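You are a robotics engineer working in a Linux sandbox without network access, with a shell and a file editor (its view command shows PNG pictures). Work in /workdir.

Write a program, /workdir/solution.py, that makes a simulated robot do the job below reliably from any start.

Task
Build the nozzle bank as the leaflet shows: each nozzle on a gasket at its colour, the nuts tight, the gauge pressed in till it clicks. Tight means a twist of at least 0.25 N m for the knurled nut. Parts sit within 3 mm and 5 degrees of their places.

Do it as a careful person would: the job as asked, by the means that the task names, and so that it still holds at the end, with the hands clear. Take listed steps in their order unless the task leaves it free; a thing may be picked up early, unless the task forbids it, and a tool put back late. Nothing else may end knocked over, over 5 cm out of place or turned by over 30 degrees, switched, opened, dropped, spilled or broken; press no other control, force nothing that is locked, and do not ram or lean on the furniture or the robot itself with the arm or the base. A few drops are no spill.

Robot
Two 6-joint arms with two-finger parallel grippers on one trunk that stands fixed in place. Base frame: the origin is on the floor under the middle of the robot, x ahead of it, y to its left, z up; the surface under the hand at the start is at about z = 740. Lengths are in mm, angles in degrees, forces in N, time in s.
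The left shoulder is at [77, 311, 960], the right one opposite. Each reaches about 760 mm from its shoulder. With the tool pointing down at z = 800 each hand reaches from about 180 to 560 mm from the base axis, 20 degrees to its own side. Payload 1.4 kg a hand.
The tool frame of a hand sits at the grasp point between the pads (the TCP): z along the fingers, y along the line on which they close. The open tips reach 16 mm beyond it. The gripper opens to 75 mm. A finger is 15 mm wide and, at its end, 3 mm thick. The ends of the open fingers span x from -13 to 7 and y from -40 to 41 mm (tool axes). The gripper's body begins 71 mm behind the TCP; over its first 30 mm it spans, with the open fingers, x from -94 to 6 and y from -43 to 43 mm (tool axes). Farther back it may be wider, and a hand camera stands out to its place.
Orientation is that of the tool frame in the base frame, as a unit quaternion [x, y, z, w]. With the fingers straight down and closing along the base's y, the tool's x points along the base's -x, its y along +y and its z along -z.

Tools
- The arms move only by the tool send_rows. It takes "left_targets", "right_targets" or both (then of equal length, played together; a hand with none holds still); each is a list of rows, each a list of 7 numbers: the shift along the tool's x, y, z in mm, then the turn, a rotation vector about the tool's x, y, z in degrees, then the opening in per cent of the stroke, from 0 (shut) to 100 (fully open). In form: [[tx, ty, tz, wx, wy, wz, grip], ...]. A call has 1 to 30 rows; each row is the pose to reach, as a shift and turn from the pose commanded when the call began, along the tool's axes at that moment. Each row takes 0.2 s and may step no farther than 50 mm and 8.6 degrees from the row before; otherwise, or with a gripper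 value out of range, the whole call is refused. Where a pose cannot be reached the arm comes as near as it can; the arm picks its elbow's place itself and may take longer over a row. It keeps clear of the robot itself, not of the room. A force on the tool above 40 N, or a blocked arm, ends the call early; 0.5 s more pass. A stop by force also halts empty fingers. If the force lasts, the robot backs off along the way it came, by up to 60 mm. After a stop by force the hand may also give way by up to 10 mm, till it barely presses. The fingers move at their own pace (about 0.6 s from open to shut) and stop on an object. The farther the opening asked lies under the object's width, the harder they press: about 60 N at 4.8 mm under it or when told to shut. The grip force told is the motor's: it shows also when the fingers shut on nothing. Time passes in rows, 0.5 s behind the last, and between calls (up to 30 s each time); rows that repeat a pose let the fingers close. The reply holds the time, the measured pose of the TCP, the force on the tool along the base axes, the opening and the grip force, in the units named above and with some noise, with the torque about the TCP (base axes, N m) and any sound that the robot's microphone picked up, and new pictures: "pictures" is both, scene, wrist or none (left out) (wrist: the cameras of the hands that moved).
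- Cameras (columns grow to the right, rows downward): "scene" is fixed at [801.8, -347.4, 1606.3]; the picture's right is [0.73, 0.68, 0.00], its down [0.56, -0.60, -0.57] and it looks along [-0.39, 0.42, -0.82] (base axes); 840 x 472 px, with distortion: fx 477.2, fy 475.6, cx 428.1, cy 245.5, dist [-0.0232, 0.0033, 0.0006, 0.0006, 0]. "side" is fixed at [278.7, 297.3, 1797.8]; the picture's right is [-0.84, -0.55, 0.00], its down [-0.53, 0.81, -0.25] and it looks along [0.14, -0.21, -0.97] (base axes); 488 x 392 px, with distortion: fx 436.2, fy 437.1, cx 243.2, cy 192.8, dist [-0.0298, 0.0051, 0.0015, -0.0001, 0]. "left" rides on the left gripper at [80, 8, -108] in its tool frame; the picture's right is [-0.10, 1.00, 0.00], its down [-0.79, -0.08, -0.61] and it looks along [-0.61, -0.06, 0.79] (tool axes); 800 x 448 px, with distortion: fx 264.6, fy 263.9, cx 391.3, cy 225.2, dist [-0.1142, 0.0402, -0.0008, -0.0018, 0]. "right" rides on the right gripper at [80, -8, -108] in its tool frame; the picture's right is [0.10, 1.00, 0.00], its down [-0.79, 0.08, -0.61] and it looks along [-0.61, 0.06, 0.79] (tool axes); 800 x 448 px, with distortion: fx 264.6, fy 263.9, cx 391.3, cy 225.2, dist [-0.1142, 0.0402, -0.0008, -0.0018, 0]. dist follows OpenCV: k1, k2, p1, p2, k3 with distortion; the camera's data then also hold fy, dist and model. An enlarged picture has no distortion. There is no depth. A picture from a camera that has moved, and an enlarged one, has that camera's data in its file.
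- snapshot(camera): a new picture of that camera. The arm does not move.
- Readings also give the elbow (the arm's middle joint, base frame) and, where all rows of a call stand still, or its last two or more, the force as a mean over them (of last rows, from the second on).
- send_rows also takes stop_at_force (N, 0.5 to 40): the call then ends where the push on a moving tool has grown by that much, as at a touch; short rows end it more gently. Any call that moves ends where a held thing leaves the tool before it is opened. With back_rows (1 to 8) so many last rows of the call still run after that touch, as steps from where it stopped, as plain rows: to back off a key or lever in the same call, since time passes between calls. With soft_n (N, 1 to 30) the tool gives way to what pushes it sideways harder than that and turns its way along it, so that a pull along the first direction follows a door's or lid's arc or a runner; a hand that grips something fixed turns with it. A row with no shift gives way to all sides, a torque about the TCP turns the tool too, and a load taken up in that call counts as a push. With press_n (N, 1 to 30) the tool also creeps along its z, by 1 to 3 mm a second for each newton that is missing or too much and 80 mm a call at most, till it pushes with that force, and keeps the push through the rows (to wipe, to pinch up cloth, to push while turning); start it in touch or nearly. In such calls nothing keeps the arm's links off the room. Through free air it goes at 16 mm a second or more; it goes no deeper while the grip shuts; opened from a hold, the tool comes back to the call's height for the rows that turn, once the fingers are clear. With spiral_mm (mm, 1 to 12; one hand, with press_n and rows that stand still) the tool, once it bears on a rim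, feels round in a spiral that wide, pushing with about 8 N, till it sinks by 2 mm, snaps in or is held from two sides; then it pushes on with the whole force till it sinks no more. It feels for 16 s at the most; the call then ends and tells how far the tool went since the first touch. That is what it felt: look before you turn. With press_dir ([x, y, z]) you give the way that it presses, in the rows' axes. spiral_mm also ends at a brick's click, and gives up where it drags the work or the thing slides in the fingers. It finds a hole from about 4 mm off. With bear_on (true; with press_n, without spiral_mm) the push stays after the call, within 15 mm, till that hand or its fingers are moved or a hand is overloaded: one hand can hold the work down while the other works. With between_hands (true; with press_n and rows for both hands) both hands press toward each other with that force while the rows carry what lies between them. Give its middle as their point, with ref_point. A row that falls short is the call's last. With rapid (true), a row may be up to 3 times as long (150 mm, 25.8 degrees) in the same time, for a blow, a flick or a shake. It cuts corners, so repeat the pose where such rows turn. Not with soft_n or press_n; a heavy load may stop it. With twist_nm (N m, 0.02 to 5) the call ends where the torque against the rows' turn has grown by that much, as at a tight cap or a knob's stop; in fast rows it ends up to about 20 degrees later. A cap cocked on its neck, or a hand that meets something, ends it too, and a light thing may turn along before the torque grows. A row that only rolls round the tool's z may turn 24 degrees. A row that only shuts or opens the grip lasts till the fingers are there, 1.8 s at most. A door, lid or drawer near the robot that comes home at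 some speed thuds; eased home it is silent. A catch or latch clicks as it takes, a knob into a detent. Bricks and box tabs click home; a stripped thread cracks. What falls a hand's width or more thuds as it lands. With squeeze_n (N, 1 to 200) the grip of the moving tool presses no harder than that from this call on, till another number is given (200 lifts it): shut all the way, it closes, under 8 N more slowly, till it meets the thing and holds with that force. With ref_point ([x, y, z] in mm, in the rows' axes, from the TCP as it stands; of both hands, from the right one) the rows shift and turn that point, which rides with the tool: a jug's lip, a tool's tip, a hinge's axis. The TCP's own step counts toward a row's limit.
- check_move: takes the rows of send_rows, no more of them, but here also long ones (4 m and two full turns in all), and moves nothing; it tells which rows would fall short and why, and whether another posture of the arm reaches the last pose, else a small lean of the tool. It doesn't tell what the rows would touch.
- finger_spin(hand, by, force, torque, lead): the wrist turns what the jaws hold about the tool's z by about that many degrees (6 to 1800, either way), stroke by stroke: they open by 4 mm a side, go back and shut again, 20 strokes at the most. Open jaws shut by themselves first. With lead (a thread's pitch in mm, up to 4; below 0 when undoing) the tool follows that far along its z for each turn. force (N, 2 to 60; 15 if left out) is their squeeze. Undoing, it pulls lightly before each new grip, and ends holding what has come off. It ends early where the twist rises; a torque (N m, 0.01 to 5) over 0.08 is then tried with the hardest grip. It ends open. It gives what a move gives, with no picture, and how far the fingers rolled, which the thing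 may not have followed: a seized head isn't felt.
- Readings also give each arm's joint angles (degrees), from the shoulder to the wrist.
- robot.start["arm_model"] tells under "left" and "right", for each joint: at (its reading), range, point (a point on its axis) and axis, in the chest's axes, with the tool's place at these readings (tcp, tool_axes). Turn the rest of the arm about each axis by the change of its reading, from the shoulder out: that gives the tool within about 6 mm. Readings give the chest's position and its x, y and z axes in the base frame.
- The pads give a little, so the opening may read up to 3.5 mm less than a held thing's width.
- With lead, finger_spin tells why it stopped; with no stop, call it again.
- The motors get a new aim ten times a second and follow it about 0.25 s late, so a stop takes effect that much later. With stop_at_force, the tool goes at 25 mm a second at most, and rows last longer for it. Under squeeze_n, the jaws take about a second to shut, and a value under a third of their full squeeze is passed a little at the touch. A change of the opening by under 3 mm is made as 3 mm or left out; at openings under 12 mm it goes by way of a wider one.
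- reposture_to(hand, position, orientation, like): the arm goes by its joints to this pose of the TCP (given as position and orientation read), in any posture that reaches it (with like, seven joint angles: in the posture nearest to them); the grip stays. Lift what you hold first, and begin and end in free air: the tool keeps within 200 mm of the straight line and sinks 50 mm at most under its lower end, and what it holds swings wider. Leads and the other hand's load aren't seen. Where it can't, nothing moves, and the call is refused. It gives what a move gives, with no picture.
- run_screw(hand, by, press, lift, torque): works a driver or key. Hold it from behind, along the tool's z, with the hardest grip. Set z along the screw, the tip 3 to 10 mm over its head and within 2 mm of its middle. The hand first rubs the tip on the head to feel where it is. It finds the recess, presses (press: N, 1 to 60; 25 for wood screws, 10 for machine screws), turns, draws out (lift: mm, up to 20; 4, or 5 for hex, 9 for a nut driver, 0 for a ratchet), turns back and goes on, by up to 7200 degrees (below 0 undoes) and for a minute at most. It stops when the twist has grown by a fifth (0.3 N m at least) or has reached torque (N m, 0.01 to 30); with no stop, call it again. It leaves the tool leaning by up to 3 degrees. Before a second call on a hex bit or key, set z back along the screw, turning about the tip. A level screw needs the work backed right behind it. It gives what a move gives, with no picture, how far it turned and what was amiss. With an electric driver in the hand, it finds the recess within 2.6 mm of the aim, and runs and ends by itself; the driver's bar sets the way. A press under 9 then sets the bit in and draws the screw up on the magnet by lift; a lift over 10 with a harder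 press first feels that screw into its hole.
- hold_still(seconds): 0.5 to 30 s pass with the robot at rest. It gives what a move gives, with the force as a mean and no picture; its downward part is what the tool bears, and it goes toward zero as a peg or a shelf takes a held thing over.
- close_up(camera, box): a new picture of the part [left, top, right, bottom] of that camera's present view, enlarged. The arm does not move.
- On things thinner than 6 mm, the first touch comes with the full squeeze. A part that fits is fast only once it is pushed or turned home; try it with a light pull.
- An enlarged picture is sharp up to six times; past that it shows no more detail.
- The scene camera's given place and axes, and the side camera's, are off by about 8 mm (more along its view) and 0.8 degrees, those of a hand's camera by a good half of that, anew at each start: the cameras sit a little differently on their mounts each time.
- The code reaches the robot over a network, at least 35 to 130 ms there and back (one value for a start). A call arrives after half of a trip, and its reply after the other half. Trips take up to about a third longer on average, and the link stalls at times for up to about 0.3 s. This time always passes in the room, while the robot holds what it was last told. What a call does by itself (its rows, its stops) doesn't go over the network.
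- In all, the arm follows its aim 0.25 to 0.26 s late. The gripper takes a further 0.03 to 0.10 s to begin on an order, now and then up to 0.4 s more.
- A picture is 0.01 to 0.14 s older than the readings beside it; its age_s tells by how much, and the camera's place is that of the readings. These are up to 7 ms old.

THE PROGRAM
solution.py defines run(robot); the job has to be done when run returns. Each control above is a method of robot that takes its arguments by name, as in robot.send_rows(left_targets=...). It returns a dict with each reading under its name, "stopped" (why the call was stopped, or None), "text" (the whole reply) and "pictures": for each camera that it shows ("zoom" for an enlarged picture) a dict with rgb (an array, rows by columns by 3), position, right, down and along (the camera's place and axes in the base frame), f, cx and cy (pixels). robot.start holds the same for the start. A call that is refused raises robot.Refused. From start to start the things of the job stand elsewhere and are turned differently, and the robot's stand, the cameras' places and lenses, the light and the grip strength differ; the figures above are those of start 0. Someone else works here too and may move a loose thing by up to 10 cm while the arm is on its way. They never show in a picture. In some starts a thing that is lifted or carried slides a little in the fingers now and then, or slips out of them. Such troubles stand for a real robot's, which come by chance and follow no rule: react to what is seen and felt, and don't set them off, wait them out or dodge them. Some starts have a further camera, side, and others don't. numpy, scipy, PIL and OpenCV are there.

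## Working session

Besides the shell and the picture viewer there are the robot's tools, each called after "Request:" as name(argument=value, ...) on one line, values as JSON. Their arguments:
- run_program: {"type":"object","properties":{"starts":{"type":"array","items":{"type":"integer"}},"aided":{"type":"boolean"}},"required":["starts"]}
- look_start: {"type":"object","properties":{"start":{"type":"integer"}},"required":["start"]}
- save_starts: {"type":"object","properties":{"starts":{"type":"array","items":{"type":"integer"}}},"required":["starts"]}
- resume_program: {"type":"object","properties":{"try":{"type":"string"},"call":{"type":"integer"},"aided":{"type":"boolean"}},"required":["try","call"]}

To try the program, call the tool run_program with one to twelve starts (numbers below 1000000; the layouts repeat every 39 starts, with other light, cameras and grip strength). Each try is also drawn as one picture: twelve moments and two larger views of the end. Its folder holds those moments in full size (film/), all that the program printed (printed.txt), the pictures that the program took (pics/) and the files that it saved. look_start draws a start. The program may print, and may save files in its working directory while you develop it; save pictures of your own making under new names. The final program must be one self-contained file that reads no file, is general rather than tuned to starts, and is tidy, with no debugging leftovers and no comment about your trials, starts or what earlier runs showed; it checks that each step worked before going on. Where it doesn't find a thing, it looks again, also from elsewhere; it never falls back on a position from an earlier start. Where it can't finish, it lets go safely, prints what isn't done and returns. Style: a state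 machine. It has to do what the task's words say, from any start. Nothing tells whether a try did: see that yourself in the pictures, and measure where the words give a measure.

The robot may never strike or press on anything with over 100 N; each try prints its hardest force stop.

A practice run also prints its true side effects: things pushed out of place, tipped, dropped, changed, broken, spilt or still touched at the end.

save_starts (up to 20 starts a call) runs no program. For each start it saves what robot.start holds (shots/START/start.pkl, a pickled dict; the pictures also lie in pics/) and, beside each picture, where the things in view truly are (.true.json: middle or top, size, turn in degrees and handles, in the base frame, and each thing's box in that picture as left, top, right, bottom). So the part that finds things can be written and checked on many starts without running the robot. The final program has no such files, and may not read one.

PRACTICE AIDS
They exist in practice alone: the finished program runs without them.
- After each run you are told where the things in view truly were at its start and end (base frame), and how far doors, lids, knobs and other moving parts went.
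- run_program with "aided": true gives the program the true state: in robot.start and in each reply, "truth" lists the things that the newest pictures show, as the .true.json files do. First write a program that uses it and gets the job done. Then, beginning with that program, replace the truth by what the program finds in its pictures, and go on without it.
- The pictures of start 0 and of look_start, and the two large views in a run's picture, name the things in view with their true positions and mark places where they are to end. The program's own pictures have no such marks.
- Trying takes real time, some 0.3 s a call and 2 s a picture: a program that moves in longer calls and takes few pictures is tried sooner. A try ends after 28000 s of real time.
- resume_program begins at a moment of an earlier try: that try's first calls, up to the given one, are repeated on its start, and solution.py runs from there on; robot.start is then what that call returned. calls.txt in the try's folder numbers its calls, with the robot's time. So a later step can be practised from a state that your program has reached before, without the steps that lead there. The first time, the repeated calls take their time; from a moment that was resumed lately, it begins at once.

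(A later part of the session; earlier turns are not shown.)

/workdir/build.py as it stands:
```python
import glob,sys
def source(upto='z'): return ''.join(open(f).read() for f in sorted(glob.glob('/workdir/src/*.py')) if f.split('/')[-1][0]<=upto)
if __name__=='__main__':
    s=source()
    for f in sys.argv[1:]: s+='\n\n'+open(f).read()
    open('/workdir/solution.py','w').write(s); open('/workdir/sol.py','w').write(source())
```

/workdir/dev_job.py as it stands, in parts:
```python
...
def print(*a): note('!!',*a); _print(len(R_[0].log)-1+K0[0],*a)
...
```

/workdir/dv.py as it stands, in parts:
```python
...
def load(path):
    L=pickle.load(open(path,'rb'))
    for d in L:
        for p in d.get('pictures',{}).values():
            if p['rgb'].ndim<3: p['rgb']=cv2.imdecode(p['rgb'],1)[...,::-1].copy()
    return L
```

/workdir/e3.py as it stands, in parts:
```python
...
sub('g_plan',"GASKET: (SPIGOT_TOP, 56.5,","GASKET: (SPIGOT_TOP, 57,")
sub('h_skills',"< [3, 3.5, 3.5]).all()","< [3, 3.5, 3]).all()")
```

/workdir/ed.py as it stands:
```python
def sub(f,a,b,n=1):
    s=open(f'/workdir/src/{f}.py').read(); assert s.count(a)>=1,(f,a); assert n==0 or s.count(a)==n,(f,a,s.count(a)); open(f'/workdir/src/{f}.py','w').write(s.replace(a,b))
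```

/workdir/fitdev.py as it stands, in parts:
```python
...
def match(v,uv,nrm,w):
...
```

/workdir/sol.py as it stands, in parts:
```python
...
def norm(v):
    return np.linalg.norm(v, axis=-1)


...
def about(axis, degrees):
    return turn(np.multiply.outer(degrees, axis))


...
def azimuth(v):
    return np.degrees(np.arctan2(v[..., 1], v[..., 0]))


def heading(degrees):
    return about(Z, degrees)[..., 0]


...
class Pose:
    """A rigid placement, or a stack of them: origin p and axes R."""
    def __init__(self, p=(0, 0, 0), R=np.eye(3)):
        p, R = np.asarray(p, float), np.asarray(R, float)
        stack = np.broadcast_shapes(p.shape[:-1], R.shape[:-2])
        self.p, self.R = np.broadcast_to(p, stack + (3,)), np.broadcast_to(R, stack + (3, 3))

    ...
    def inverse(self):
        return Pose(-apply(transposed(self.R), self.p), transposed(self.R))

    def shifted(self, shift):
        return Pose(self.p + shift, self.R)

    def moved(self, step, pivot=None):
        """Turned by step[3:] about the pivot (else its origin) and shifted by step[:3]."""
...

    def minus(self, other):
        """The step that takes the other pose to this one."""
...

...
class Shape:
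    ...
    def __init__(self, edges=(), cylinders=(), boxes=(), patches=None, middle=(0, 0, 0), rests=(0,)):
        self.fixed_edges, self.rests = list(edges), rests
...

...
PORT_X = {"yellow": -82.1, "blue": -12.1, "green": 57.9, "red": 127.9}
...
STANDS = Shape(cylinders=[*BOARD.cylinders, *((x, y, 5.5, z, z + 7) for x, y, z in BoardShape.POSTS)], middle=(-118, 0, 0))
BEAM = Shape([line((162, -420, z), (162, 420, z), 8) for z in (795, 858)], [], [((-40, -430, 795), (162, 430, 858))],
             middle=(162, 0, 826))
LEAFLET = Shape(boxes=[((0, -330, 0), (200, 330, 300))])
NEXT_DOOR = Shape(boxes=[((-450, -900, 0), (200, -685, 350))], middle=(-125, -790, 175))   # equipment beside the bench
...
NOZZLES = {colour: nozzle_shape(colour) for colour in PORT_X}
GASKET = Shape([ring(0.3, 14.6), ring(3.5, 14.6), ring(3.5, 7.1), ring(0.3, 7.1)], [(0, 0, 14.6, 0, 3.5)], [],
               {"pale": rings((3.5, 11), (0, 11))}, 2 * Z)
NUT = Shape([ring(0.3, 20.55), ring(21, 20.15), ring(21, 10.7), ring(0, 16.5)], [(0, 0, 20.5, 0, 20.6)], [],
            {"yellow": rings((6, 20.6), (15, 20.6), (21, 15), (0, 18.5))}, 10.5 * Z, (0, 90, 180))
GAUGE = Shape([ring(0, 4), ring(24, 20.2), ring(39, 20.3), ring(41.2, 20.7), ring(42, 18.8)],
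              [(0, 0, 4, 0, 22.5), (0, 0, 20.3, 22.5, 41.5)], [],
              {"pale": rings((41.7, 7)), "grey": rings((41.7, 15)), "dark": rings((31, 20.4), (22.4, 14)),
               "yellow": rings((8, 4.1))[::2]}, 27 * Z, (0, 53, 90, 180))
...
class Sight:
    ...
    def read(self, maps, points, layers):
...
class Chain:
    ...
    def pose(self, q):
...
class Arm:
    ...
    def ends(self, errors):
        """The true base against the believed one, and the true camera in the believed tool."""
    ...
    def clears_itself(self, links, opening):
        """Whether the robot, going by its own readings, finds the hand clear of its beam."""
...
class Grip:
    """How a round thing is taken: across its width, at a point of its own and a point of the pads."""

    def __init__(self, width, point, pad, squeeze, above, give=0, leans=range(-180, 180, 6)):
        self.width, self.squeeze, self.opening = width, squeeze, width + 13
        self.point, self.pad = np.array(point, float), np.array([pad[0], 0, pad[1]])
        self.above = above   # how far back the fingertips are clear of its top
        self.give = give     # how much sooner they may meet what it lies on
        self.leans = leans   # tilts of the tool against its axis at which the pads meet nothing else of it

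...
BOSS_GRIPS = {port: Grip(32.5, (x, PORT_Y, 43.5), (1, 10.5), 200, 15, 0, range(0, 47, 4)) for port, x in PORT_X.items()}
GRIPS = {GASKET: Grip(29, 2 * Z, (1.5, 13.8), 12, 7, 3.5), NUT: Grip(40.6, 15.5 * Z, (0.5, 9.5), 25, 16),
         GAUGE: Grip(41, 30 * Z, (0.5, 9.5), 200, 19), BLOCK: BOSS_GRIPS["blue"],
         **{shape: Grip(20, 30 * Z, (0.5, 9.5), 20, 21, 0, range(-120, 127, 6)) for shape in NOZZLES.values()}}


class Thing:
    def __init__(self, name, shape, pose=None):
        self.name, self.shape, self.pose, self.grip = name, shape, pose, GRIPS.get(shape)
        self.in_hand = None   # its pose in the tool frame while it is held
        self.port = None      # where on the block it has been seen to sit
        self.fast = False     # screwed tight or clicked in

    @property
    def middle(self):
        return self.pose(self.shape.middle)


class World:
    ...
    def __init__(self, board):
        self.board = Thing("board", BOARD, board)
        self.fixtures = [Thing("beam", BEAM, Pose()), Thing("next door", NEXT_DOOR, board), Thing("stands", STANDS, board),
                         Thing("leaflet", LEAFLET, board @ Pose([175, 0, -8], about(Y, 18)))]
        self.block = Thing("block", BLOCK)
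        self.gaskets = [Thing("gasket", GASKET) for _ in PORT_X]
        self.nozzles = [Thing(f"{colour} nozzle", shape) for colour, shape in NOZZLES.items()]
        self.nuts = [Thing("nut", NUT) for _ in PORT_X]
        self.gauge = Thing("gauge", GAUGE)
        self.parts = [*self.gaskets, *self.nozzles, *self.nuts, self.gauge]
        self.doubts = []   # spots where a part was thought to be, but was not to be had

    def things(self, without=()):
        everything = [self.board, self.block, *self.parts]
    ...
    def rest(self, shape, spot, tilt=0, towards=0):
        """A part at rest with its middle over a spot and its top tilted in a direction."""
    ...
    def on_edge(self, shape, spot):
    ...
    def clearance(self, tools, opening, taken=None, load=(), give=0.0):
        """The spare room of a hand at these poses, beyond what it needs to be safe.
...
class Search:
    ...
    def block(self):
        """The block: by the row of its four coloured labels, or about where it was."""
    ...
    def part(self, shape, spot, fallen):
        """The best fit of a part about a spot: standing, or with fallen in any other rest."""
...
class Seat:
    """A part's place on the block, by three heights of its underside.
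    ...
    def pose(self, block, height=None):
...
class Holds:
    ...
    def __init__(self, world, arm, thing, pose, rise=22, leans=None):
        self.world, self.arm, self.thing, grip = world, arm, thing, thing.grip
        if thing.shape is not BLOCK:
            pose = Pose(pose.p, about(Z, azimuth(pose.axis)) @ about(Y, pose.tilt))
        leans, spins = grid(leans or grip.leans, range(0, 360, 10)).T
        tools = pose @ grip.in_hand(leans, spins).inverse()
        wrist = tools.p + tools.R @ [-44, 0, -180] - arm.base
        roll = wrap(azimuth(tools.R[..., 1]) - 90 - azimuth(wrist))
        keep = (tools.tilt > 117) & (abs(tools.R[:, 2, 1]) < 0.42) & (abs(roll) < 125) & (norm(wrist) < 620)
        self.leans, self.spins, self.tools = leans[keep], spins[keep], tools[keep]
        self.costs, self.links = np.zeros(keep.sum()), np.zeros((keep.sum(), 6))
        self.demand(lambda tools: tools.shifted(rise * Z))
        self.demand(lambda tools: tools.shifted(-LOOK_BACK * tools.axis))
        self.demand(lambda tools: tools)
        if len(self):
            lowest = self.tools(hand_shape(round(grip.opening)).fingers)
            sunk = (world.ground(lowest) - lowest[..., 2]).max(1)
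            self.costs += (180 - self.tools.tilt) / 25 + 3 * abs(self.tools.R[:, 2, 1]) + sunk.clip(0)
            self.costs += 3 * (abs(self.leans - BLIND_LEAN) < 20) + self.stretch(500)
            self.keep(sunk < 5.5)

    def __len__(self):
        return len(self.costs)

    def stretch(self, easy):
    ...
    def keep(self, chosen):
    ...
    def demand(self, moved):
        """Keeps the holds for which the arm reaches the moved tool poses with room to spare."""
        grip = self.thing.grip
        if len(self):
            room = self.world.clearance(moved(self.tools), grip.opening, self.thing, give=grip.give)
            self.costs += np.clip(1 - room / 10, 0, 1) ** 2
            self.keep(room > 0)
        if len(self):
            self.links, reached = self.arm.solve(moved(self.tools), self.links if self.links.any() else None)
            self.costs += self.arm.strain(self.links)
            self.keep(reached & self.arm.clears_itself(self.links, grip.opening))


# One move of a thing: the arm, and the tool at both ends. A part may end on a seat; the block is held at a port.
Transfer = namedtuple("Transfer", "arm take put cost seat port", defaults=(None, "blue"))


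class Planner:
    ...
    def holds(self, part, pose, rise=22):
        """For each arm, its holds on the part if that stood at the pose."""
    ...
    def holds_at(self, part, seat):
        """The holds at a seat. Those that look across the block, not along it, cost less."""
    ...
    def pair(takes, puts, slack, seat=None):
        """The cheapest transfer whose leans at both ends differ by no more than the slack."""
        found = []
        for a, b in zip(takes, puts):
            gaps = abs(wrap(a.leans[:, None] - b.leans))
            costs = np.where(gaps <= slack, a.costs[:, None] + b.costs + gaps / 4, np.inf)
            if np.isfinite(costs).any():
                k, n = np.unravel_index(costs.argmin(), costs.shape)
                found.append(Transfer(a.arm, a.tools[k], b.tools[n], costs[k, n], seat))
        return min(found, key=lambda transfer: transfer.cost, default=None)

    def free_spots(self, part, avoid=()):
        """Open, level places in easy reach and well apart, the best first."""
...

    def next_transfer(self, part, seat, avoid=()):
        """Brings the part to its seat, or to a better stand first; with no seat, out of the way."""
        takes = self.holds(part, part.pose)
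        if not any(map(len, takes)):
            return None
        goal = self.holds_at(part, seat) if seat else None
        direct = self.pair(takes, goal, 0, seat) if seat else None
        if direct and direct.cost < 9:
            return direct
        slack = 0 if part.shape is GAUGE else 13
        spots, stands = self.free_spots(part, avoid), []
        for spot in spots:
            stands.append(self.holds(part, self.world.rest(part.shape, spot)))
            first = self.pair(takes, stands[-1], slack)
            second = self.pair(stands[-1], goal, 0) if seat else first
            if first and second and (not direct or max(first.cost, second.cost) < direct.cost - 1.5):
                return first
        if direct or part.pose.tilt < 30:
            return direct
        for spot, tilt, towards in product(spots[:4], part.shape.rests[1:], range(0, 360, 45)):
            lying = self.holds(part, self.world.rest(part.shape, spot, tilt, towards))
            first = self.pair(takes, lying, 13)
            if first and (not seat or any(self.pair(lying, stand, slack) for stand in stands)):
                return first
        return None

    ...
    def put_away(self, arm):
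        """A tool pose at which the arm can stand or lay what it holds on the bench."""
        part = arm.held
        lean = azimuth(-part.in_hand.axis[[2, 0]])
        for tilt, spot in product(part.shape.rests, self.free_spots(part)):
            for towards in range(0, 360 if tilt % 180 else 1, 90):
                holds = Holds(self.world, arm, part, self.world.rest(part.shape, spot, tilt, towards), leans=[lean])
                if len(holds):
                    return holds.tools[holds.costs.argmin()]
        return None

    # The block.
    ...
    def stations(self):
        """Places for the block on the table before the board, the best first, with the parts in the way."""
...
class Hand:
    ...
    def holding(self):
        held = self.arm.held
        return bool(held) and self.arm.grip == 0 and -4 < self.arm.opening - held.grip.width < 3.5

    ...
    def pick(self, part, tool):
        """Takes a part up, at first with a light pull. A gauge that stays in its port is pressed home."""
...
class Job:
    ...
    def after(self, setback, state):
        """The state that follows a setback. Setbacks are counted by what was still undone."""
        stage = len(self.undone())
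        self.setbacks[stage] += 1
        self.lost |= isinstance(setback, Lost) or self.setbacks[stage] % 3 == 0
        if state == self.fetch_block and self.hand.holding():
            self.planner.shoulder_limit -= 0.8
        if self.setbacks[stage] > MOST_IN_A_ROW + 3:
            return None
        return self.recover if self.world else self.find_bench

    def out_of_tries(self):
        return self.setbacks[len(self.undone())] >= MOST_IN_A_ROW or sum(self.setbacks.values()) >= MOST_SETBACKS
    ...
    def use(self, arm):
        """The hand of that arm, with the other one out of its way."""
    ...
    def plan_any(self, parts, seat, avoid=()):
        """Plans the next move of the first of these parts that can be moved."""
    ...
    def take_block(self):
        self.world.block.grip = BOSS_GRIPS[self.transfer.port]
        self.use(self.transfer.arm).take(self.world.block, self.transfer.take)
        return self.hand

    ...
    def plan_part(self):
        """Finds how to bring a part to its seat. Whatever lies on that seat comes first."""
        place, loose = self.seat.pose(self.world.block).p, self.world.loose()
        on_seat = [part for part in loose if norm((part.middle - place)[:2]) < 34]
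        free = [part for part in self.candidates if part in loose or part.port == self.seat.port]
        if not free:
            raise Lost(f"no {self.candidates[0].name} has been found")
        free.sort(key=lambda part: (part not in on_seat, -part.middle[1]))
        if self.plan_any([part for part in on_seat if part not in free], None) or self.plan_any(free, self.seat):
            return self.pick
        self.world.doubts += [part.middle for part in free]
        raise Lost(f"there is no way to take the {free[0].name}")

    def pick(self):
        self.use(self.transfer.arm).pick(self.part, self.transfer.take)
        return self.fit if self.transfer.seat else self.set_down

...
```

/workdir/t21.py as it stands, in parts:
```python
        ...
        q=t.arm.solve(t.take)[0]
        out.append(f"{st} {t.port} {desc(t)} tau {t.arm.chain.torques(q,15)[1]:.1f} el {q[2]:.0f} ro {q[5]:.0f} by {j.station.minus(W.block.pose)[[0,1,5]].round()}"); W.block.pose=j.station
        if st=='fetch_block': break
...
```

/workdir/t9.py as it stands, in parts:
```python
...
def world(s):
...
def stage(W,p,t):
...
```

```bash
cd /workdir && python3 - <<'E'
from ed import sub
sub('e_world','''         **{shape: Grip(20, 30 * Z, (0.5, 9.5), 20, 21, 0, range(-120, 127, 6)) for shape in NOZZLES.values()}}
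''','''         **{shape: NOZZLE_GRIPS[0] for shape in NOZZLES.values()}}
''')
sub('e_world','''GRIPS = {GASKET: Grip(29''','''NOZZLE_GRIPS = [Grip(20, height * Z, (0.5, 9.5), 20, above, 0, range(least, most + 1, 6)) for height, above, least, most
                in ((30, 21, -120, 126), (36.5, 21, -120, 126), (22, 29, -66, 120), (14, 37, -30, 96))]
GRIPS = {GASKET: Grip(29''')
sub('e_world','''        self.fixtures = [Thing("beam", BEAM, Pose()), Thing("next door", NEXT_DOOR, board), Thing("stands", STANDS, board),
                         Thing("leaflet", LEAFLET, board @ Pose([175, 0, -8], about(Y, 18)))]''',
'''        self.fixtures = [Thing("beam", BEAM, Pose()), Thing("next door", NEXT_DOOR, board),
                         Thing("stands", STANDS, board),
                         Thing("leaflet", LEAFLET, board @ Pose([175, 0, -8], about(Y, 18)))]''')
sub('e_world','''        self.doubts = []   # spots where a part was thought to be, but was not to be had
''','''        self.doubts = []    # spots where a part was thought to be, but was not to be had
        self.mishaps = []   # shapes, each with a tool pose that did not work for it
''')
sub('g_plan','''            self.keep(sunk < 5.5)
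''','''            self.keep(sunk < 5.5)
        for shape, tool in world.mishaps:
            if shape is thing.shape and len(self):
                self.costs += 4 * np.exp(-((self.tools.minus(tool) / [12, 12, 12, 25, 25, 25]) ** 2).sum(1))
''')
sub('g_plan','''# One move of a thing: the arm, and the tool at both ends. A part may end on a seat; the block is held at a port.
Transfer = namedtuple("Transfer", "arm take put cost seat port", defaults=(None, "blue"))
''','''# One move of a thing: the arm, the grip, the tool at both ends, and the seat if it ends on one.
Transfer = namedtuple("Transfer", "arm grip take put cost seat", defaults=[None])


def cheapest(transfers):
    return min(filter(None, transfers), key=lambda transfer: transfer.cost, default=None)
''')
sub('g_plan','''        self.world, self.arm, self.thing, grip = world, arm, thing, thing.grip
''','''        self.world, self.arm, self.thing = world, arm, thing
        self.grip = grip = thing.grip
''')
sub('g_plan','''        grip = self.thing.grip
        if len(self):
            room = self.world.clearance(moved(self.tools), grip.opening, self.thing, give=grip.give)''','''        if len(self):
            room = self.world.clearance(moved(self.tools), self.grip.opening, self.thing, give=self.grip.give)''')
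sub('g_plan','''            self.keep(reached & self.arm.clears_itself(self.links, grip.opening))
''','''            self.keep(reached & self.arm.clears_itself(self.links, self.grip.opening))

    def transfer(self, move):
        """The cheapest of these holds, as a transfer that moves the thing so."""
        if not len(self):
            return None
        k = self.costs.argmin()
        return Transfer(self.arm, self.grip, self.tools[k], move @ self.tools[k], self.costs[k])
''')
sub('g_plan','''                found.append(Transfer(a.arm, a.tools[k], b.tools[n], costs[k, n], seat))
        return min(found, key=lambda transfer: transfer.cost, default=None)''','''                found.append(Transfer(a.arm, a.grip, a.tools[k], b.tools[n], costs[k, n], seat))
        return cheapest(found)''')
sub('g_plan','''            if len(holds):
                k = holds.costs.argmin()
                found.append(Transfer(arm, holds.tools[k], move @ holds.tools[k], holds.costs[k]))
        return min(found, key=lambda transfer: transfer.cost, default=None)''','''            found.append(holds.transfer(move))
        return cheapest(found)''')
sub('g_plan','''            if len(holds):
                k = holds.costs.argmin()
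                found.append(Transfer(arm, holds.tools[k], move @ holds.tools[k], holds.costs[k], port=port))
        return min(found, key=lambda transfer: transfer.cost, default=None)''','''            found.append(holds.transfer(move))
        return cheapest(found)''')
sub('g_plan','''    def next_transfer(self, part, seat, avoid=()):
        """Brings the part to its seat, or to a better stand first; with no seat, out of the way."""
        takes = self.holds(part, part.pose)
        if not any(map(len, takes)):
            return None
        goal = self.holds_at(part, seat) if seat else None
''','''    def next_transfer(self, part, seat, avoid=()):
        """The part's next move. A nozzle that is hard to get at may be taken nearer one of its ends."""
        found = []
        for part.grip in NOZZLE_GRIPS if part in self.world.nozzles else [part.grip]:
            transfer = self.transfer_by_grip(part, seat, avoid)
            if transfer:
                found.append(transfer._replace(cost=transfer.cost + 3 * (part.grip is not GRIPS[part.shape])))
                if found[-1].cost < 10:
                    break
        return cheapest(found)

    def transfer_by_grip(self, part, seat, avoid):
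        """Brings the part to its seat, or to a better stand first; with no seat, out of the way."""
        takes = self.holds(part, part.pose)
        if not any(map(len, takes)):
            return None
        goal = self.holds_at(part, seat) if seat else None
''')
sub('i_job','''        self.world.block.grip = BOSS_GRIPS[self.transfer.port]
''','''        self.world.block.grip = self.transfer.grip
''')
sub('i_job','''    def pick(self):
        self.use(''','''    def pick(self):
        self.part.grip = self.transfer.grip
        self.use(''')
sub('i_job','''        if state == self.fetch_block and self.hand.holding():
            self.planner.shoulder_limit -= 0.8
''','''        if state == self.fetch_block and self.hand.holding():
            self.planner.shoulder_limit -= 0.8
        elif state == self.pick:
            self.world.mishaps.append((self.part.shape, self.transfer.take))
        elif state == self.fit and self.hand.holding():
            self.world.mishaps.append((self.part.shape, self.transfer.put))
''')
sub('i_job','''        """Finds how to bring a part to its seat. Whatever lies on that seat comes first."""''','''        """Finds how to bring a part to its seat. What lies on that seat, or hems the part in, goes first."""''')
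sub('i_job','''        if self.plan_any([part for part in on_seat if part not in free], None) or self.plan_any(free, self.seat):
            return self.pick
''','''        in_the_way = [part for part in on_seat if part not in free]
        crowd = [part for part in loose if part not in free and norm(part.middle - free[0].middle) < 65]
        if self.plan_any(in_the_way, None) or self.plan_any(free, self.seat) or self.plan_any(crowd, None):
            return self.pick
''')
E
sed -i 's/{t.port} //' t21.py; python3 build.py; cat devlib.py | head -40
```

```text
import build,pickle,json,glob,time,sys
open('/workdir/sol.py','w').write(build.source())
from sol import *
import sol
from dv import load
from mont import mont
from lay import truth
np.set_printoptions(precision=2,suppress=True,linewidth=200)
def overlay(m,pose,sc=2,text=None,im=None,col=(255,0,255)):
    m=m.sights[0] if hasattr(m,'sights') else m
    v=m.view
    if im is None: im=cv2.resize(v.image.rgb[...,::-1],None,fx=sc,fy=sc,interpolation=cv2.INTER_CUBIC)
    for u in v.project(m.outline(pose)[0]): cv2.circle(im,tuple(np.round(((u+.5)*sc-.5)*8).astype(int)),9,col,-1,cv2.LINE_AA,3)
    if text: cv2.putText(im,text,(3,13),0,.45,(0,0,0),3); cv2.putText(im,text,(3,13),0,.45,(255,255,255),1)
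    return im
def board_truth(T):
    b=[t for t in T if 'board' in t['name']]
    if b: return level(*b[0]['centre'][:2],748,b[0]['yaw']+90)
    g=np.array([t['centre'] for t in T if 'gasket' in t['name']]); g=g[np.argsort(-g[:,1])]; yaw=azimuth(g[0]-g[-1])-90
    return level(*(g.mean(0)-about(Z,yaw)@np.mean(BoardShape.POSTS,0))[:2],748,yaw)
```

```bash
cd /workdir && cat > t59.py <<'E'
from t9 import *
def drop(W,p,rng,tilt):
    obs=[t for t in W.things([p,W.board])]+[W.fixtures[2]]
    home=p.middle; seat=W.block.pose([rng.choice(list(PORT_X.values())),0,0])
    for _ in range(50):
        c=home+(seat-home)*rng.choice([0,rng.uniform(),1])+rng.normal(size=3)*35; tw=rng.uniform(0,360)
        room=lambda c:W.room(W.rest(p.shape,c,tilt,tw)(p.shape.hull),obs)
        if room(c)<0:
            ds=sorted([r*heading(a) for r in range(2,60,2) for a in range(0,360,30)],key=norm)
            c=next((c+d for d in ds if room(c+d)>=0),None)
            if c is None: continue
        if 60<tilt<120 and rng.random()<.6:
            d=heading(tw+rng.choice([-90,90]))
            for _ in range(int(rng.uniform(5,50))):
                if room(c+2*d)<0: break
                c=c+2*d
        if W.on_edge(p.shape,c) and abs(W.board.pose.inverse()(c)[0]+150)<10: continue
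        if W.board.pose.inverse()(c)[0]<-390: continue
        p.pose=W.rest(p.shape,c,tilt,tw); return room(c)
kind,N=sys.argv[1],int(sys.argv[2]); res=Counter()
for s in map(int,sys.argv[3:]):
    W,A=world(s); P=Planner(W,A); rng=np.random.default_rng(s); st,bl=P.stations()[0]; W.block.pose=st
    for p in bl: p.pose=None
    groups=dict(gasket=W.gaskets,nozzle=W.nozzles,nut=W.nuts,gauge=[W.gauge])
    for k,g in groups.items():
        if k==kind: break
        for p,port in zip(g,PORT_X): p.port=port; p.pose=Seat(port,p.shape).pose(W.block)
    for n in range(N):
        c=[(p,port) for p,port in zip(groups[kind],PORT_X if kind!='gauge' else ['gauge']) if p.pose is not None]
        if not c: break
        p,port=c[rng.integers(len(c))]; home=p.pose; tilt=rng.choice(dict(gasket=[0],nozzle=[97],nut=[0,90,90,180],gauge=[53,53,90,180])[kind]); r=drop(W,p,rng,tilt); seat=Seat(port,p.shape); at=p.middle; tw=azimuth(p.pose.axis); o=[]; t0=time.time()
        for k in range(5):
            t=P.next_transfer(p,seat); o.append(f'{t.grip.point[2]:.0f}:{t.cost:.0f}' if t else 'FAIL')
            if not t or t.seat: break
            p.grip=t.grip; stage(W,p,t)
        ok=bool(t and t.seat); res[ok]+=1; res['alt']+=any(x[:2] in('36','22','14') for x in o) and kind=='nozzle'
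        if not ok:
            p.pose=W.rest(p.shape,at,tilt,tw)
            near=[(t.name,round(float(W.room(p.pose(p.shape.hull),[t])))) for t in W.things([p,W.board])+W.fixtures[:3]]
            print(s,p.name,tilt,'tw %.0f'%tw,at.round(),'brd',W.board.pose.inverse()(at)[:2].round(),'blk',W.block.pose.inverse()(at)[:2].round(),[x for x in near if x[1]<25],' '.join(o),'%.0fs'%(time.time()-t0),flush=True)
        p.pose=home
print(kind,res)
E
(timeout 560 python3 t59.py nozzle 10 0 1 2 3 4 5 6 7 > o1.txt 2>&1 & timeout 560 python3 t59.py nut 10 0 1 2 3 4 5 6 7 > o2.txt 2>&1; wait); cat o1.txt o2.txt | cut -c1-220
```

```text
0 yellow nozzle 97 tw 12 [242. -24. 752.] brd [-326.  -79.] blk [ 36. -56.] [('block', 2)] FAIL 1s
0 green nozzle 97 tw -113 [269.  17. 752.] brd [-299.  -38.] blk [-13. -48.] [('block', 2)] FAIL 0s
0 green nozzle 97 tw -134 [ 316. -117.  752.] brd [-252. -172.] blk [91. 49.] [('block', 1), ('gauge', 22)] FAIL 0s
1 blue nozzle 97 tw -62 [132. 231. 752.] brd [-386.  276.] blk [-273. -168.] [] FAIL 0s
1 yellow nozzle 97 tw 163 [229. -10. 752.] brd [-289.   35.] blk [-32. -71.] [('block', 15)] FAIL 1s
1 blue nozzle 97 tw -129 [ 242. -131.  752.] brd [-276.  -86.] blk [ 89. -58.] [('block', 2)] FAIL 1s
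1 blue nozzle 97 tw -83 [ 254. -116.  752.] brd [-264.  -71.] blk [ 74. -46.] [('block', 2)] FAIL 0s
2 blue nozzle 97 tw -146 [375.  83. 752.] brd [-193.   78.] blk [ 57. -53.] [('block', 0)] FAIL 0s
2 yellow nozzle 97 tw 122 [356.  15. 752.] brd [-212.   10.] blk [-13. -54.] [('block', 0)] FAIL 0s
2 green nozzle 97 tw 65 [301. 182. 752.] brd [-267.  177.] blk [133.  45.] [('block', 0)] FAIL 0s
2 yellow nozzle 97 tw -137 [217. -72. 752.] brd [-351.  -77.] blk [-135.   56.] [('block', 1)] FAIL 0s
3 yellow nozzle 97 tw -16 [254.  -2. 752.] brd [-264.  -57.] blk [-100.   54.] [('block', 0)] FAIL 0s
3 green nozzle 97 tw -54 [255.  14. 752.] brd [-263.  -41.] blk [-84.  53.] [('block', 1)] FAIL 0s
3 green nozzle 97 tw -76 [266. -56. 752.] brd [-252. -111.] blk [-154.   42.] [('block', 0)] FAIL 0s
4 blue nozzle 97 tw -129 [ 348. -175.  752.] brd [-270. -230.] blk [186.  34.] [('block', 0)] FAIL 0s
4 green nozzle 97 tw 78 [376. -78. 752.] brd [-242. -133.] blk [86. 48.] [('block', 0)] FAIL 0s
4 red nozzle 97 tw 80 [397.  70. 752.] brd [-221.   15.] blk [-64.  49.] [('block', 2)] FAIL 0s
4 green nozzle 97 tw 138 [412. 134. 752.] brd [-206.   79.] blk [-129.   55.] [('block', 1)] FAIL 0s
5 green nozzle 97 tw 147 [354. -51. 752.] brd [-217.  -71.] blk [ 9. 54.] [('block', 0)] FAIL 0s
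5 green nozzle 97 tw -115 [ 351. -102.  752.] brd [-220. -122.] blk [60. 51.] [('block', 2)] FAIL 0s
5 red nozzle 97 tw 55 [247.  12. 752.] brd [-324.   -8.] blk [-54. -53.] [('block', 2)] FAIL 0s
6 blue nozzle 97 tw -115 [331. 205. 752.] brd [-187.  100.] blk [ 86. -52.] [('block', 0)] FAIL 0s
6 red nozzle 97 tw 75 [227. 262. 752.] brd [-291.  157.] blk [157.  43.] [('block', 2)] FAIL 0s
6 red nozzle 97 tw -87 [320. 236. 752.] brd [-198.  131.] blk [119. -45.] [('block', 0), ('blue nozzle', 10)] FAIL 0s
6 green nozzle 97 tw 157 [350.  90. 760.] brd [-168.  -15.] blk [-30. -55.] [('block', 1)] FAIL 0s
6 yellow nozzle 97 tw 99 [233. 189. 752.] brd [-285.   84.] blk [84. 48.] [('block', 2)] FAIL 0s
6 yellow nozzle 97 tw 162 [329. 242. 752.] brd [-189.  137.] blk [124. -55.] [('block', 1), ('blue nozzle', 13)] FAIL 0s
6 green nozzle 97 tw 143 [250.  -7. 752.] brd [-268. -112.] blk [-112.   58.] [('block', 1)] FAIL 0s
7 red nozzle 97 tw 2 [230.  -3. 752.] brd [-339.   10.] blk [ 33. -54.] [('block', 0)] FAIL 0s
7 yellow nozzle 97 tw -165 [217. -38. 752.] brd [-352.  -25.] blk [ 71. -58.] [('block', 1)] FAIL 0s
7 red nozzle 97 tw 86 [373. 128. 752.] brd [-196.  141.] blk [-132.   47.] [('block', 1)] FAIL 0s
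7 blue nozzle 97 tw -161 [217. -38. 752.] brd [-352.  -25.] blk [ 70. -58.] [('block', 1)] FAIL 0s
7 red nozzle 97 tw 124 [222. -21. 752.] brd [-347.   -8.] blk [ 53. -58.] [('block', 0)] FAIL 0s
nozzle Counter({True: 47, False: 33, 'alt': 11})
0 nut 90 tw -97 [ 305. -159.  760.] brd [-263. -214.] blk [134.  56.] [('block', 2), ('gauge', 6)] FAIL 0s
0 nut 180 tw 140 [266.  23. 750.] brd [-302.  -32.] blk [-16. -54.] [('block', 1)] FAIL 1s
0 nut 180 tw -24 [383.  21. 750.] brd [-185.  -34.] blk [-63.  54.] [('block', 2)] FAIL 29s
0 nut 0 tw 0 [259.   4. 750.] brd [-309.  -51.] blk [  4. -52.] [('block', 0)] FAIL 1s
1 nut 90 tw -62 [ 244. -138.  760.] brd [-274.  -93.] blk [ 96. -56.] [('block', 1)] FAIL 0s
1 nut 180 tw 48 [ 246. -187.  750.] brd [-272. -142.] blk [145. -54.] [('block', 1)] FAIL 1s
1 nut 180 tw -89 [ 247. -173.  750.] brd [-271. -128.] blk [131. -53.] [('block', 1)] FAIL 1s
1 nut 90 tw 3 [255.  -4. 760.] brd [-263.   41.] blk [-38. -45.] [('block', 2)] FAIL 0s
1 nut 90 tw -13 [ 240. -142.  760.] brd [-278.  -97.] blk [100. -60.] [('block', 14)] FAIL 0s
2 nut 90 tw -12 [284. 121. 760.] brd [-284.  116.] blk [69. 45.] [('block', 1), ('gasket', 19), ('green nozzle', 21)] FAIL 0s
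2 nut 0 tw 0 [252.  60. 750.] brd [-316.   55.] blk [ 2. 59.] [('block', 6)] FAIL 1s
2 nut 90 tw 158 [357.  50. 760.] brd [-211.   45.] blk [ 21. -45.] [('block', 0)] FAIL 0s
3 nut 90 tw 71 [253. 164. 760.] brd [-265.  109.] blk [66. 55.] [('block', 1)] FAIL 0s
3 nut 90 tw -135 [253. 153. 760.] brd [-265.   98.] blk [55. 55.] [('block', 1), ('gasket', 24)] FAIL 0s
3 nut 90 tw 70 [171. 223. 760.] brd [-347.  168.] blk [125. 137.] [('beam', 15)] FAIL 0s
3 nut 90 tw -119 [274. 284. 760.] brd [-244.  229.] blk [186.  34.] [('block', 2)] FAIL 0s
4 nut 180 tw -106 [ 373. -129.  750.] brd [-245. -184.] blk [137.  53.] [('block', 0)] FAIL 17s
4 nut 90 tw 180 [381. -20. 760.] brd [-237.  -75.] blk [28. 45.] [('block', 0)] FAIL 0s
4 nut 180 tw -128 [292.  63. 750.] brd [-326.    8.] blk [-42. -54.] [('block', 2)] FAIL 18s
4 nut 90 tw 23 [293.  54. 760.] brd [-325.   -1.] blk [-33. -52.] [('block', 1)] FAIL 0s
5 nut 180 tw -160 [ 247. -192.  750.] brd [-324. -212.] blk [150. -53.] [('block', 0)] FAIL 0s
5 nut 0 tw 0 [ 247. -181.  750.] brd [-324. -201.] blk [139. -53.] [('block', 1)] FAIL 0s
5 nut 90 tw 39 [353.  19. 760.] brd [-218.   -1.] blk [-61.  53.] [('block', 0)] FAIL 0s
5 nut 90 tw 137 [ 355. -192.  760.] brd [-216. -212.] blk [150.  55.] [('block', 2)] FAIL 0s
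5 nut 90 tw -103 [245.  74. 760.] brd [-326.   54.] blk [-116.  -55.] [('block', 1)] FAIL 0s
6 nut 90 tw -115 [382. -46. 768.] brd [-136. -151.] blk [-169.  -67.] [('block', 13), ('stands', 0)] FAIL 0s
6 nut 180 tw 179 [351.  79. 758.] brd [-167.  -26.] blk [-41. -53.] [('block', 1)] FAIL 27s
6 nut 90 tw 99 [353.  58. 761.] brd [-165.  -47.] blk [-62. -53.] [('block', 0), ('stands', 15)] FAIL 0s
6 nut 90 tw 91 [343. 136. 760.] brd [-175.   31.] blk [ 16. -54.] [('block', 1)] FAIL 0s
6 nut 90 tw -133 [247.  41. 760.] brd [-271.  -64.] blk [-64.  54.] [('block', 1)] FAIL 0s
6 nut 90 tw -154 [352.  30. 760.] brd [-166.  -75.] blk [-90. -48.] [('block', 0)] FAIL 0s
7 nut 90 tw 2 [224. -46. 760.] brd [-345.  -33.] blk [ 76. -49.] [('block', 1)] FAIL 0s
7 nut 90 tw 35 [215. -51. 760.] brd [-354.  -38.] blk [ 84. -56.] [('block', 1)] FAIL 0s
7 nut 0 tw 0 [245.  77. 750.] brd [-324.   90.] blk [-47. -63.] [('block', 10)] FAIL 1s
7 nut 180 tw -161 [240.  28. 750.] brd [-329.   41.] blk [  1. -54.] [('block', 2)] FAIL 1s
nut Counter({True: 45, False: 35, 'alt': 0})
```

```bash
cd /workdir && ls runs | tr '\n' ' '; echo; grep -H "left the tool\|not in the fingers" runs/0[23]*/notes.txt | cut -c1-170; cat t28.py
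```

```text
003_start5 004_start5 005_start21 006_start21 007_start0 008_start0 009_start21 010_start21 011_start0 011_start3 012_start3 013_start1 013_start12 013_start13 013_start26 013_start8 014_start0 015_start0 016_start0 017_start0 018_start0 019_start0 019_start1 019_start2 019_start3 020_start0 020_start1 020_start10 020_start13 020_start2 020_start20 020_start3 020_start4 021_start0 021_start1 021_start11 021_start13 021_start17 021_start2 021_start20 021_start4 022_start13 023_start11 023_start13 023_start15 023_start28 023_start3 023_start4 023_start7 023_start9 024_start4 025_start15 026_start14 026_start15 026_start17 026_start26 026_start28 026_start5 026_start6 026_start8 027_start6 028_start14 028_start17 028_start22 028_start23 028_start26 028_start27 028_start5 028_start8 029_start22 030_start22 031_start12 031_start16 031_start18 031_start19 031_start21 031_start24 031_start25 031_start8 
runs/020_start3/notes.txt:329 !! Setback: the right arm was stopped: stopped in row 6 (right hand): the held thing left the tool; the commanded pose is now the measured o
runs/021_start1/notes.txt:871 !! Setback: the block is not in the fingers
runs/021_start11/notes.txt:95 !! Setback: the left arm was stopped: stopped in row 15 (left hand): the held thing left the tool; the commanded pose is now the measured on
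runs/021_start13/notes.txt:455 !! Setback: the left arm was stopped: stopped in row 9 (left hand): the held thing left the tool; the commanded pose is now the measured on
runs/021_start4/notes.txt:278 !! Setback: the left arm was stopped: stopped in row 4 (left hand): the held thing left the tool; the commanded pose is now the measured one
runs/021_start4/notes.txt:769 !! Setback: the gauge is not in the fingers
runs/023_start11/notes.txt:294 !! Setback: the left arm was stopped: stopped in row 8 (left hand): the held thing left the tool; the commanded pose is now the measured on
runs/023_start28/notes.txt:435 !! Setback: the left arm was stopped: stopped in row 5 (left hand): the held thing left the tool; the commanded pose is now the measured on
runs/023_start3/notes.txt:207 !! Setback: the left arm was stopped: stopped in row 8 (left hand): the held thing left the tool; the commanded pose is now the measured one
runs/023_start7/notes.txt:100 !! Setback: the right arm was stopped: stopped in row 23 (right hand): the held thing left the tool; the commanded pose is now the measured 
runs/023_start7/notes.txt:509 !! Setback: the right arm was stopped: stopped in row 6 (right hand): the held thing left the tool; the commanded pose is now the measured o
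runs/026_start14/notes.txt:88 !! Setback: the gasket is not in the fingers
runs/026_start14/notes.txt:137 !! Setback: the gasket is not in the fingers
runs/026_start14/notes.txt:187 !! Setback: the gasket is not in the fingers
runs/026_start14/notes.txt:236 !! Setback: the gasket is not in the fingers
runs/026_start15/notes.txt:91 !! Setback: the gasket is not in the fingers
runs/026_start15/notes.txt:146 !! Setback: the gasket is not in the fingers
runs/026_start15/notes.txt:212 !! Setback: the gasket is not in the fingers
runs/026_start15/notes.txt:310 !! Setback: the gasket is not in the fingers
runs/026_start15/notes.txt:370 !! Setback: the gasket is not in the fingers
runs/026_start15/notes.txt:428 !! Setback: the gasket is not in the fingers
runs/026_start15/notes.txt:487 !! Setback: the gasket is not in the fingers
runs/026_start17/notes.txt:121 !! Setback: the yellow nozzle is not in the fingers
runs/026_start17/notes.txt:169 !! Setback: the yellow nozzle is not in the fingers
runs/026_start26/notes.txt:63 !! Setback: the yellow nozzle is not in the fingers
runs/026_start26/notes.txt:109 !! Setback: the yellow nozzle is not in the fingers
runs/026_start26/notes.txt:158 !! Setback: the yellow nozzle is not in the fingers
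runs/026_start26/notes.txt:206 !! Setback: the yellow nozzle is not in the fingers
runs/026_start28/notes.txt:82 !! Setback: the yellow nozzle is not in the fingers
runs/026_start28/notes.txt:130 !! Setback: the yellow nozzle is not in the fingers
runs/026_start28/notes.txt:225 !! Setback: the gasket is not in the fingers
runs/026_start28/notes.txt:273 !! Setback: the gasket is not in the fingers
runs/026_start5/notes.txt:72 !! Setback: the gasket is not in the fingers
runs/026_start5/notes.txt:165 !! Setback: the gasket is not in the fingers
runs/026_start5/notes.txt:244 !! Setback: the gasket is not in the fingers
runs/026_start5/notes.txt:354 !! Setback: the gasket is not in the fingers
runs/026_start5/notes.txt:439 !! Setback: the yellow nozzle is not in the fingers
runs/026_start5/notes.txt:522 !! Setback: the blue nozzle is not in the fingers
runs/026_start5/notes.txt:603 !! Setback: the green nozzle is not in the fingers
runs/026_start5/notes.txt:667 !! Setback: the green nozzle is not in the fingers
runs/026_start6/notes.txt:64 !! Setback: the gasket is not in the fingers
runs/026_start6/notes.txt:111 !! Setback: the gasket is not in the fingers
runs/026_start6/notes.txt:161 !! Setback: the gasket is not in the fingers
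runs/026_start6/notes.txt:210 !! Setback: the gasket is not in the fingers
runs/026_start8/notes.txt:75 !! Setback: the gasket is not in the fingers
runs/026_start8/notes.txt:123 !! Setback: the gasket is not in the fingers
runs/026_start8/notes.txt:170 !! Setback: the gasket is not in the fingers
runs/026_start8/notes.txt:217 !! Setback: the gasket is not in the fingers
runs/028_start17/notes.txt:208 !! Setback: the gasket is not in the fingers
runs/028_start22/notes.txt:130 !! Setback: the gasket is not in the fingers
runs/028_start22/notes.txt:131 !! Setback: the right arm was stopped: stopped in row 2 (right hand): the held thing left the tool; the commanded pose is now the measured 
runs/028_start27/notes.txt:94 !! Setback: the left arm was stopped: stopped in row 4 (left hand): the held thing left the tool; the commanded pose is now the measured one
runs/028_start27/notes.txt:291 !! Setback: the left arm was stopped: stopped in row 6 (left hand): the held thing left the tool; the commanded pose is now the measured on
runs/028_start5/notes.txt:312 !! Setback: the right arm was stopped: stopped in row 6 (right hand): the held thing left the tool; the commanded pose is now the measured o
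runs/028_start8/notes.txt:95 !! Setback: the left arm was stopped: stopped in row 4 (left hand): the held thing left the tool; the commanded pose is now the measured one
runs/028_start8/notes.txt:146 !! Setback: the gasket is not in the fingers
runs/031_start12/notes.txt:241 !! Setback: the left arm was stopped: stopped in row 12 (left hand): the held thing left the tool; the commanded pose is now the measured o
runs/031_start16/notes.txt:212 !! Setback: the left arm was stopped: stopped in row 6 (left hand): the held thing left the tool; the commanded pose is now the measured on
runs/031_start16/notes.txt:336 !! Setback: the right arm was stopped: stopped in row 6 (right hand): the held thing left the tool; the commanded pose is now the measured 
runs/031_start24/notes.txt:69 !! Setback: the gasket is not in the fingers
runs/031_start24/notes.txt:264 !! Setback: the left arm was stopped: stopped in row 1 (left hand): the held thing left the tool; the commanded pose is now the measured on
runs/031_start25/notes.txt:718 !! Setback: the right arm was stopped: stopped in row 6 (right hand): the held thing left the tool; the commanded pose is now the measured 
runs/031_start8/notes.txt:280 !! Setback: the left arm was stopped: stopped in row 8 (left hand): the held thing left the tool; the commanded pose is now the measured one
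import sys,pickle,numpy as np
from st import rundir
run,name=sys.argv[1:3]; a,b=map(int,sys.argv[3:5]) if len(sys.argv)>3 else (0,9999)
L=pickle.load(open(rundir(run)+'/log.pkl','rb')); known=[]
for k,d in enumerate(L):
    for it in d.get('truth') or []:
        if name in it.get('name',''):
            p=np.r_[it['centre'],it['tilt']/3]
            if not any(n==it['name'] and np.abs(p-q).max()<1.5 for n,q in known):
                known.append((it['name'],p))
                if a<=k<=b: print(k,it['name'],it['centre'],'yaw',it['yaw'],'tilt',it['tilt'])
```

```bash
cd /workdir && cat > t60.py <<'E'
import sys,pickle,re,glob,numpy as np,os
np.set_printoptions(precision=0,suppress=True,linewidth=200)
for f in sorted(glob.glob('runs/0[23]*/notes.txt')):
    ks=[int(l.split()[0]) for l in open(f) if 'left the tool' in l]
    if not ks or not os.path.exists(f.replace('notes.txt','log.pkl')): continue
    N=open(f).read().split('\n'); L=pickle.load(open(f.replace('notes.txt','log.pkl'),'rb'))
    for k in ks:
        if k>=len(L): continue
        st=[l for l in N if re.match(r'\d+ [A-Z_]{3,} ',l) and int(l.split()[0])<k]
        kp=[int(l.split()[0]) for l in N if ' shut ' in l and int(l.split()[0])<=k][-1]
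        name=' '.join(st[-1].split()[2:]); arm='left' if 'left hand' in L[k]['stopped'] else 'right'
        def seen(a,b):
            out=[]
            for d in L[a:b]:
                for it in d.get('truth') or []:
                    if it['name'].endswith(name) or (name in it['name'] and 'board' not in it['name']): out.append(it)
            return out
        old=[np.array(i['centre']) for i in seen(0,k)]
        new=[i for i in seen(k,k+70) if min(np.abs(np.array(i['centre'])-o).max() for o in old)>3]
        blk=[it for d in L[k:k+70] for it in d.get('truth') or [] if 'block' in it['name']]
        txt=''
        if new and blk:
            b=blk[0]; y=np.radians(b['yaw']); d=np.array(new[0]['centre'])-b['centre']; txt=f"{new[0]['centre']} tilt {new[0]['tilt']} blk {np.array([np.cos(y)*d[0]+np.sin(y)*d[1]+11,-np.sin(y)*d[0]+np.cos(y)*d[1]])}"
        print(f.split('/')[1],k,st[-1].split()[1],name,'dt %.1f'%(L[k]['time_s']-L[kp]['time_s']),'calls',k-kp,np.array(L[k][arm+'_position']),'moved',np.array(L[k][arm+'_position'])-L[kp][arm+'_position'],txt,flush=True)
    del L
E
timeout 550 python3 t60.py
```

```text
020_start3 329 PICK nut dt 2.5 calls 1 [ 472. -192.  794.] moved [-0. -1. 20.] [179.0, -193.0, 762.0] tilt 1 blk [-292.  130.]
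021_start11 95 FETCH_BLOCK yellow nozzle dt 4.0 calls 1 [636. 177. 954.] moved [ 60. -11. 146.] 
021_start13 455 TIGHTEN nut dt 5.1 calls 2 [329. 144. 810.] moved [23. -2.  2.] 
021_start4 278 SET_DOWN red nozzle dt 3.4 calls 2 [442. 464. 834.] moved [ 1.  1. 76.] [451.0, 482.0, 752.0] tilt 97 blk [-472.   45.]
023_start11 294 FIT red nozzle dt 11.0 calls 3 [491.  99. 852.] moved [ -71. -322.   66.] [500.0, 121.0, 769.0] tilt 0 blk [-85. 128.]
023_start28 435 SET_DOWN blue nozzle dt 4.4 calls 2 [476. 459. 832.] moved [-6.  1. 77.] [511.0, 422.0, 757.0] tilt 84 blk [-444.  199.]
023_start3 207 FIT yellow nozzle dt 4.4 calls 2 [420. 171. 864.] moved [ -41. -118.   76.] [444.0, 225.0, 769.0] tilt 0 blk [ 131. -129.]
023_start7 100 FETCH_BLOCK nut dt 12.1 calls 4 [353.  43. 925.] moved [-170.  108.  129.] 
023_start7 509 PICK nut dt 1.9 calls 1 [ 336. -303.  786.] moved [ 4.  1. 24.] [347.0, -295.0, 750.0] tilt 0 blk [306. 140.]
028_start22 131 RECOVER gasket dt 1.5 calls 1 [460. -40. 784.] moved [5. 3. 6.] [451.0, -47.0, 779.0] tilt 5 blk [100. 150.]
028_start27 94 PICK gasket dt 2.5 calls 1 [410. 169. 792.] moved [ 5. -0. 16.] [396.0, 175.0, 774.0] tilt 2 blk [241. -75.]
028_start27 291 PICK green nozzle dt 3.1 calls 1 [315. 240. 786.] moved [-2.  1. 22.] 
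028_start5 312 FIT red nozzle dt 4.6 calls 2 [368. 166. 897.] moved [ -4. -15. 123.] [331.0, 237.0, 752.0] tilt 97 blk [-280.   26.]
028_start8 95 PICK gasket dt 2.5 calls 1 [265. 182. 821.] moved [ 2.  0. 18.] 
031_start12 241 FIT red nozzle dt 5.5 calls 2 [440. 106. 864.] moved [ -19. -248.   79.] [455.0, 173.0, 769.0] tilt 0 blk [-146.  161.]
031_start16 212 FIT green nozzle dt 4.8 calls 2 [324. 457. 899.] moved [  7.   3. 144.] [414.0, 540.0, 752.0] tilt 97 blk [-564.   66.]
031_start16 336 PICK nut dt 2.0 calls 1 [ 397. -192.  792.] moved [-0. -0. 20.] [397.0, -198.0, 774.0] tilt 0 blk [170. 139.]
031_start24 264 FIT red nozzle dt 3.0 calls 2 [451. 301. 817.] moved [ 2. -0. 31.] [453.0, 302.0, 788.0] tilt 0 blk [ 305. -155.]
031_start25 718 PICK gauge dt 1.6 calls 1 [ 334. -158.  801.] moved [ 1.  0. 21.] [337.0, -163.0, 754.0] tilt 53 blk [-237.  -49.]
031_start8 280 FIT yellow nozzle dt 4.7 calls 2 [449. 174. 860.] moved [ -28. -126.   76.] [472.0, 211.0, 760.0] tilt 97 blk [ 106. -201.]
```

```bash
cd /workdir && python3 - <<'E'
from ed import sub
sub('e_world','''    def __init__(self, width, point, pad, squeeze, above, give=0, leans=range(-180, 180, 6)):
        self.width, self.squeeze, self.opening = width, squeeze, width + 13
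''','''    def __init__(self, width, point, pad, squeeze, above, give=0, leans=range(-180, 180, 6), narrowest=None):
        self.width, self.squeeze, self.opening = width, squeeze, width + 13
        self.narrowest = narrowest or width - 4
''')
sub('e_world','''

class Thing:''','''# For a part that is hemmed in: any way round about its middle, just to get it into the open.
ROUGH_GRIPS = {shape: Grip(width, shape.middle, (2.5, 9.5), 20, 29, 0, range(-45, 46, 3), 15) for shape, width
               in [(NUT, 45), (GAUGE, 55), *((nozzle, 48) for nozzle in NOZZLES.values())]}


class Thing:''')
sub('h_skills','''-4 < self.arm.opening - held.grip.width < 3.5''','''held.grip.narrowest < self.arm.opening < held.grip.width + 3.5''')
sub('g_plan','''                if found[-1].cost < 10:
                    break
        return cheapest(found)
''','''                if found[-1].cost < 10:
                    break
        return cheapest(found) or self.into_the_open(part, avoid)

    def into_the_open(self, part, avoid):
        """Moves a part, lying as it lies, to a place where it can be taken properly."""
        if part.shape not in ROUGH_GRIPS:
            return None
        part.grip, as_if_upright = ROUGH_GRIPS[part.shape], Pose(part.middle - part.shape.middle)
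        takes = self.holds(part, as_if_upright)
        for spot in self.free_spots(part, avoid):
            shift = self.world.rest(part.shape, spot, part.pose.tilt)(part.shape.middle) - part.middle
            transfer = norm(shift) > 50 and self.pair(takes, self.holds(part, as_if_upright.shifted(shift)), 0)
            if transfer:
                return transfer
        return None
''')
sub('g_plan','''NOZZLE_GRIPS if part in self.world.nozzles else [part.grip]:''','''NOZZLE_GRIPS if part in self.world.nozzles else [GRIPS[part.shape]]:''')
E
sed -i "s/f'{t.grip.point\[2\]:.0f}:{t.cost:.0f}'/f'{t.grip.point[2]:.0f}{\"R\"*(t.grip.narrowest==15)}:{t.cost:.0f}'/; s/res\[ok\]+=1;/res[ok]+=1; res['rough']+=any('R' in x for x in o);/" t59.py
(timeout 570 python3 t59.py nozzle 10 0 1 2 3 4 5 > o1.txt 2>&1 & timeout 570 python3 t59.py nut 10 0 1 2 3 4 > o2.txt 2>&1; wait); cat o1.txt o2.txt | cut -c1-220
```

```text
0 yellow nozzle 97 tw 12 [242. -24. 752.] brd [-326.  -79.] blk [ 36. -56.] [('block', 2)] FAIL 11s
0 green nozzle 97 tw -113 [269.  17. 752.] brd [-299.  -38.] blk [-13. -48.] [('block', 2)] FAIL 11s
1 blue nozzle 97 tw -62 [132. 231. 752.] brd [-386.  276.] blk [-273. -168.] [] FAIL 11s
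2 green nozzle 97 tw 65 [301. 182. 752.] brd [-267.  177.] blk [133.  45.] [('block', 0)] FAIL 9s
2 yellow nozzle 97 tw -137 [217. -72. 752.] brd [-351.  -77.] blk [-135.   56.] [('block', 1)] FAIL 9s
3 green nozzle 97 tw -54 [255.  14. 752.] brd [-263.  -41.] blk [-84.  53.] [('block', 1)] FAIL 14s
0 nut 180 tw 140 [266.  23. 750.] brd [-302.  -32.] blk [-16. -54.] [('block', 1)] FAIL 10s
0 nut 0 tw 0 [259.   4. 750.] brd [-309.  -51.] blk [  4. -52.] [('block', 0)] FAIL 10s
1 nut 90 tw 3 [255.  -4. 760.] brd [-263.   41.] blk [-38. -45.] [('block', 2)] FAIL 11s
2 nut 90 tw -12 [284. 121. 760.] brd [-284.  116.] blk [69. 45.] [('block', 1), ('gasket', 19), ('green nozzle', 21)] FAIL 9s
2 nut 0 tw 0 [252.  60. 750.] brd [-316.   55.] blk [ 2. 59.] [('block', 6)] FAIL 9s
3 nut 90 tw 71 [253. 164. 760.] brd [-265.  109.] blk [66. 55.] [('block', 1)] FAIL 9s
3 nut 90 tw -135 [253. 153. 760.] brd [-265.   98.] blk [55. 55.] [('block', 1), ('gasket', 24)] FAIL 9s
nut Counter({True: 43, 'rough': 13, False: 7, 'alt': 0})
```

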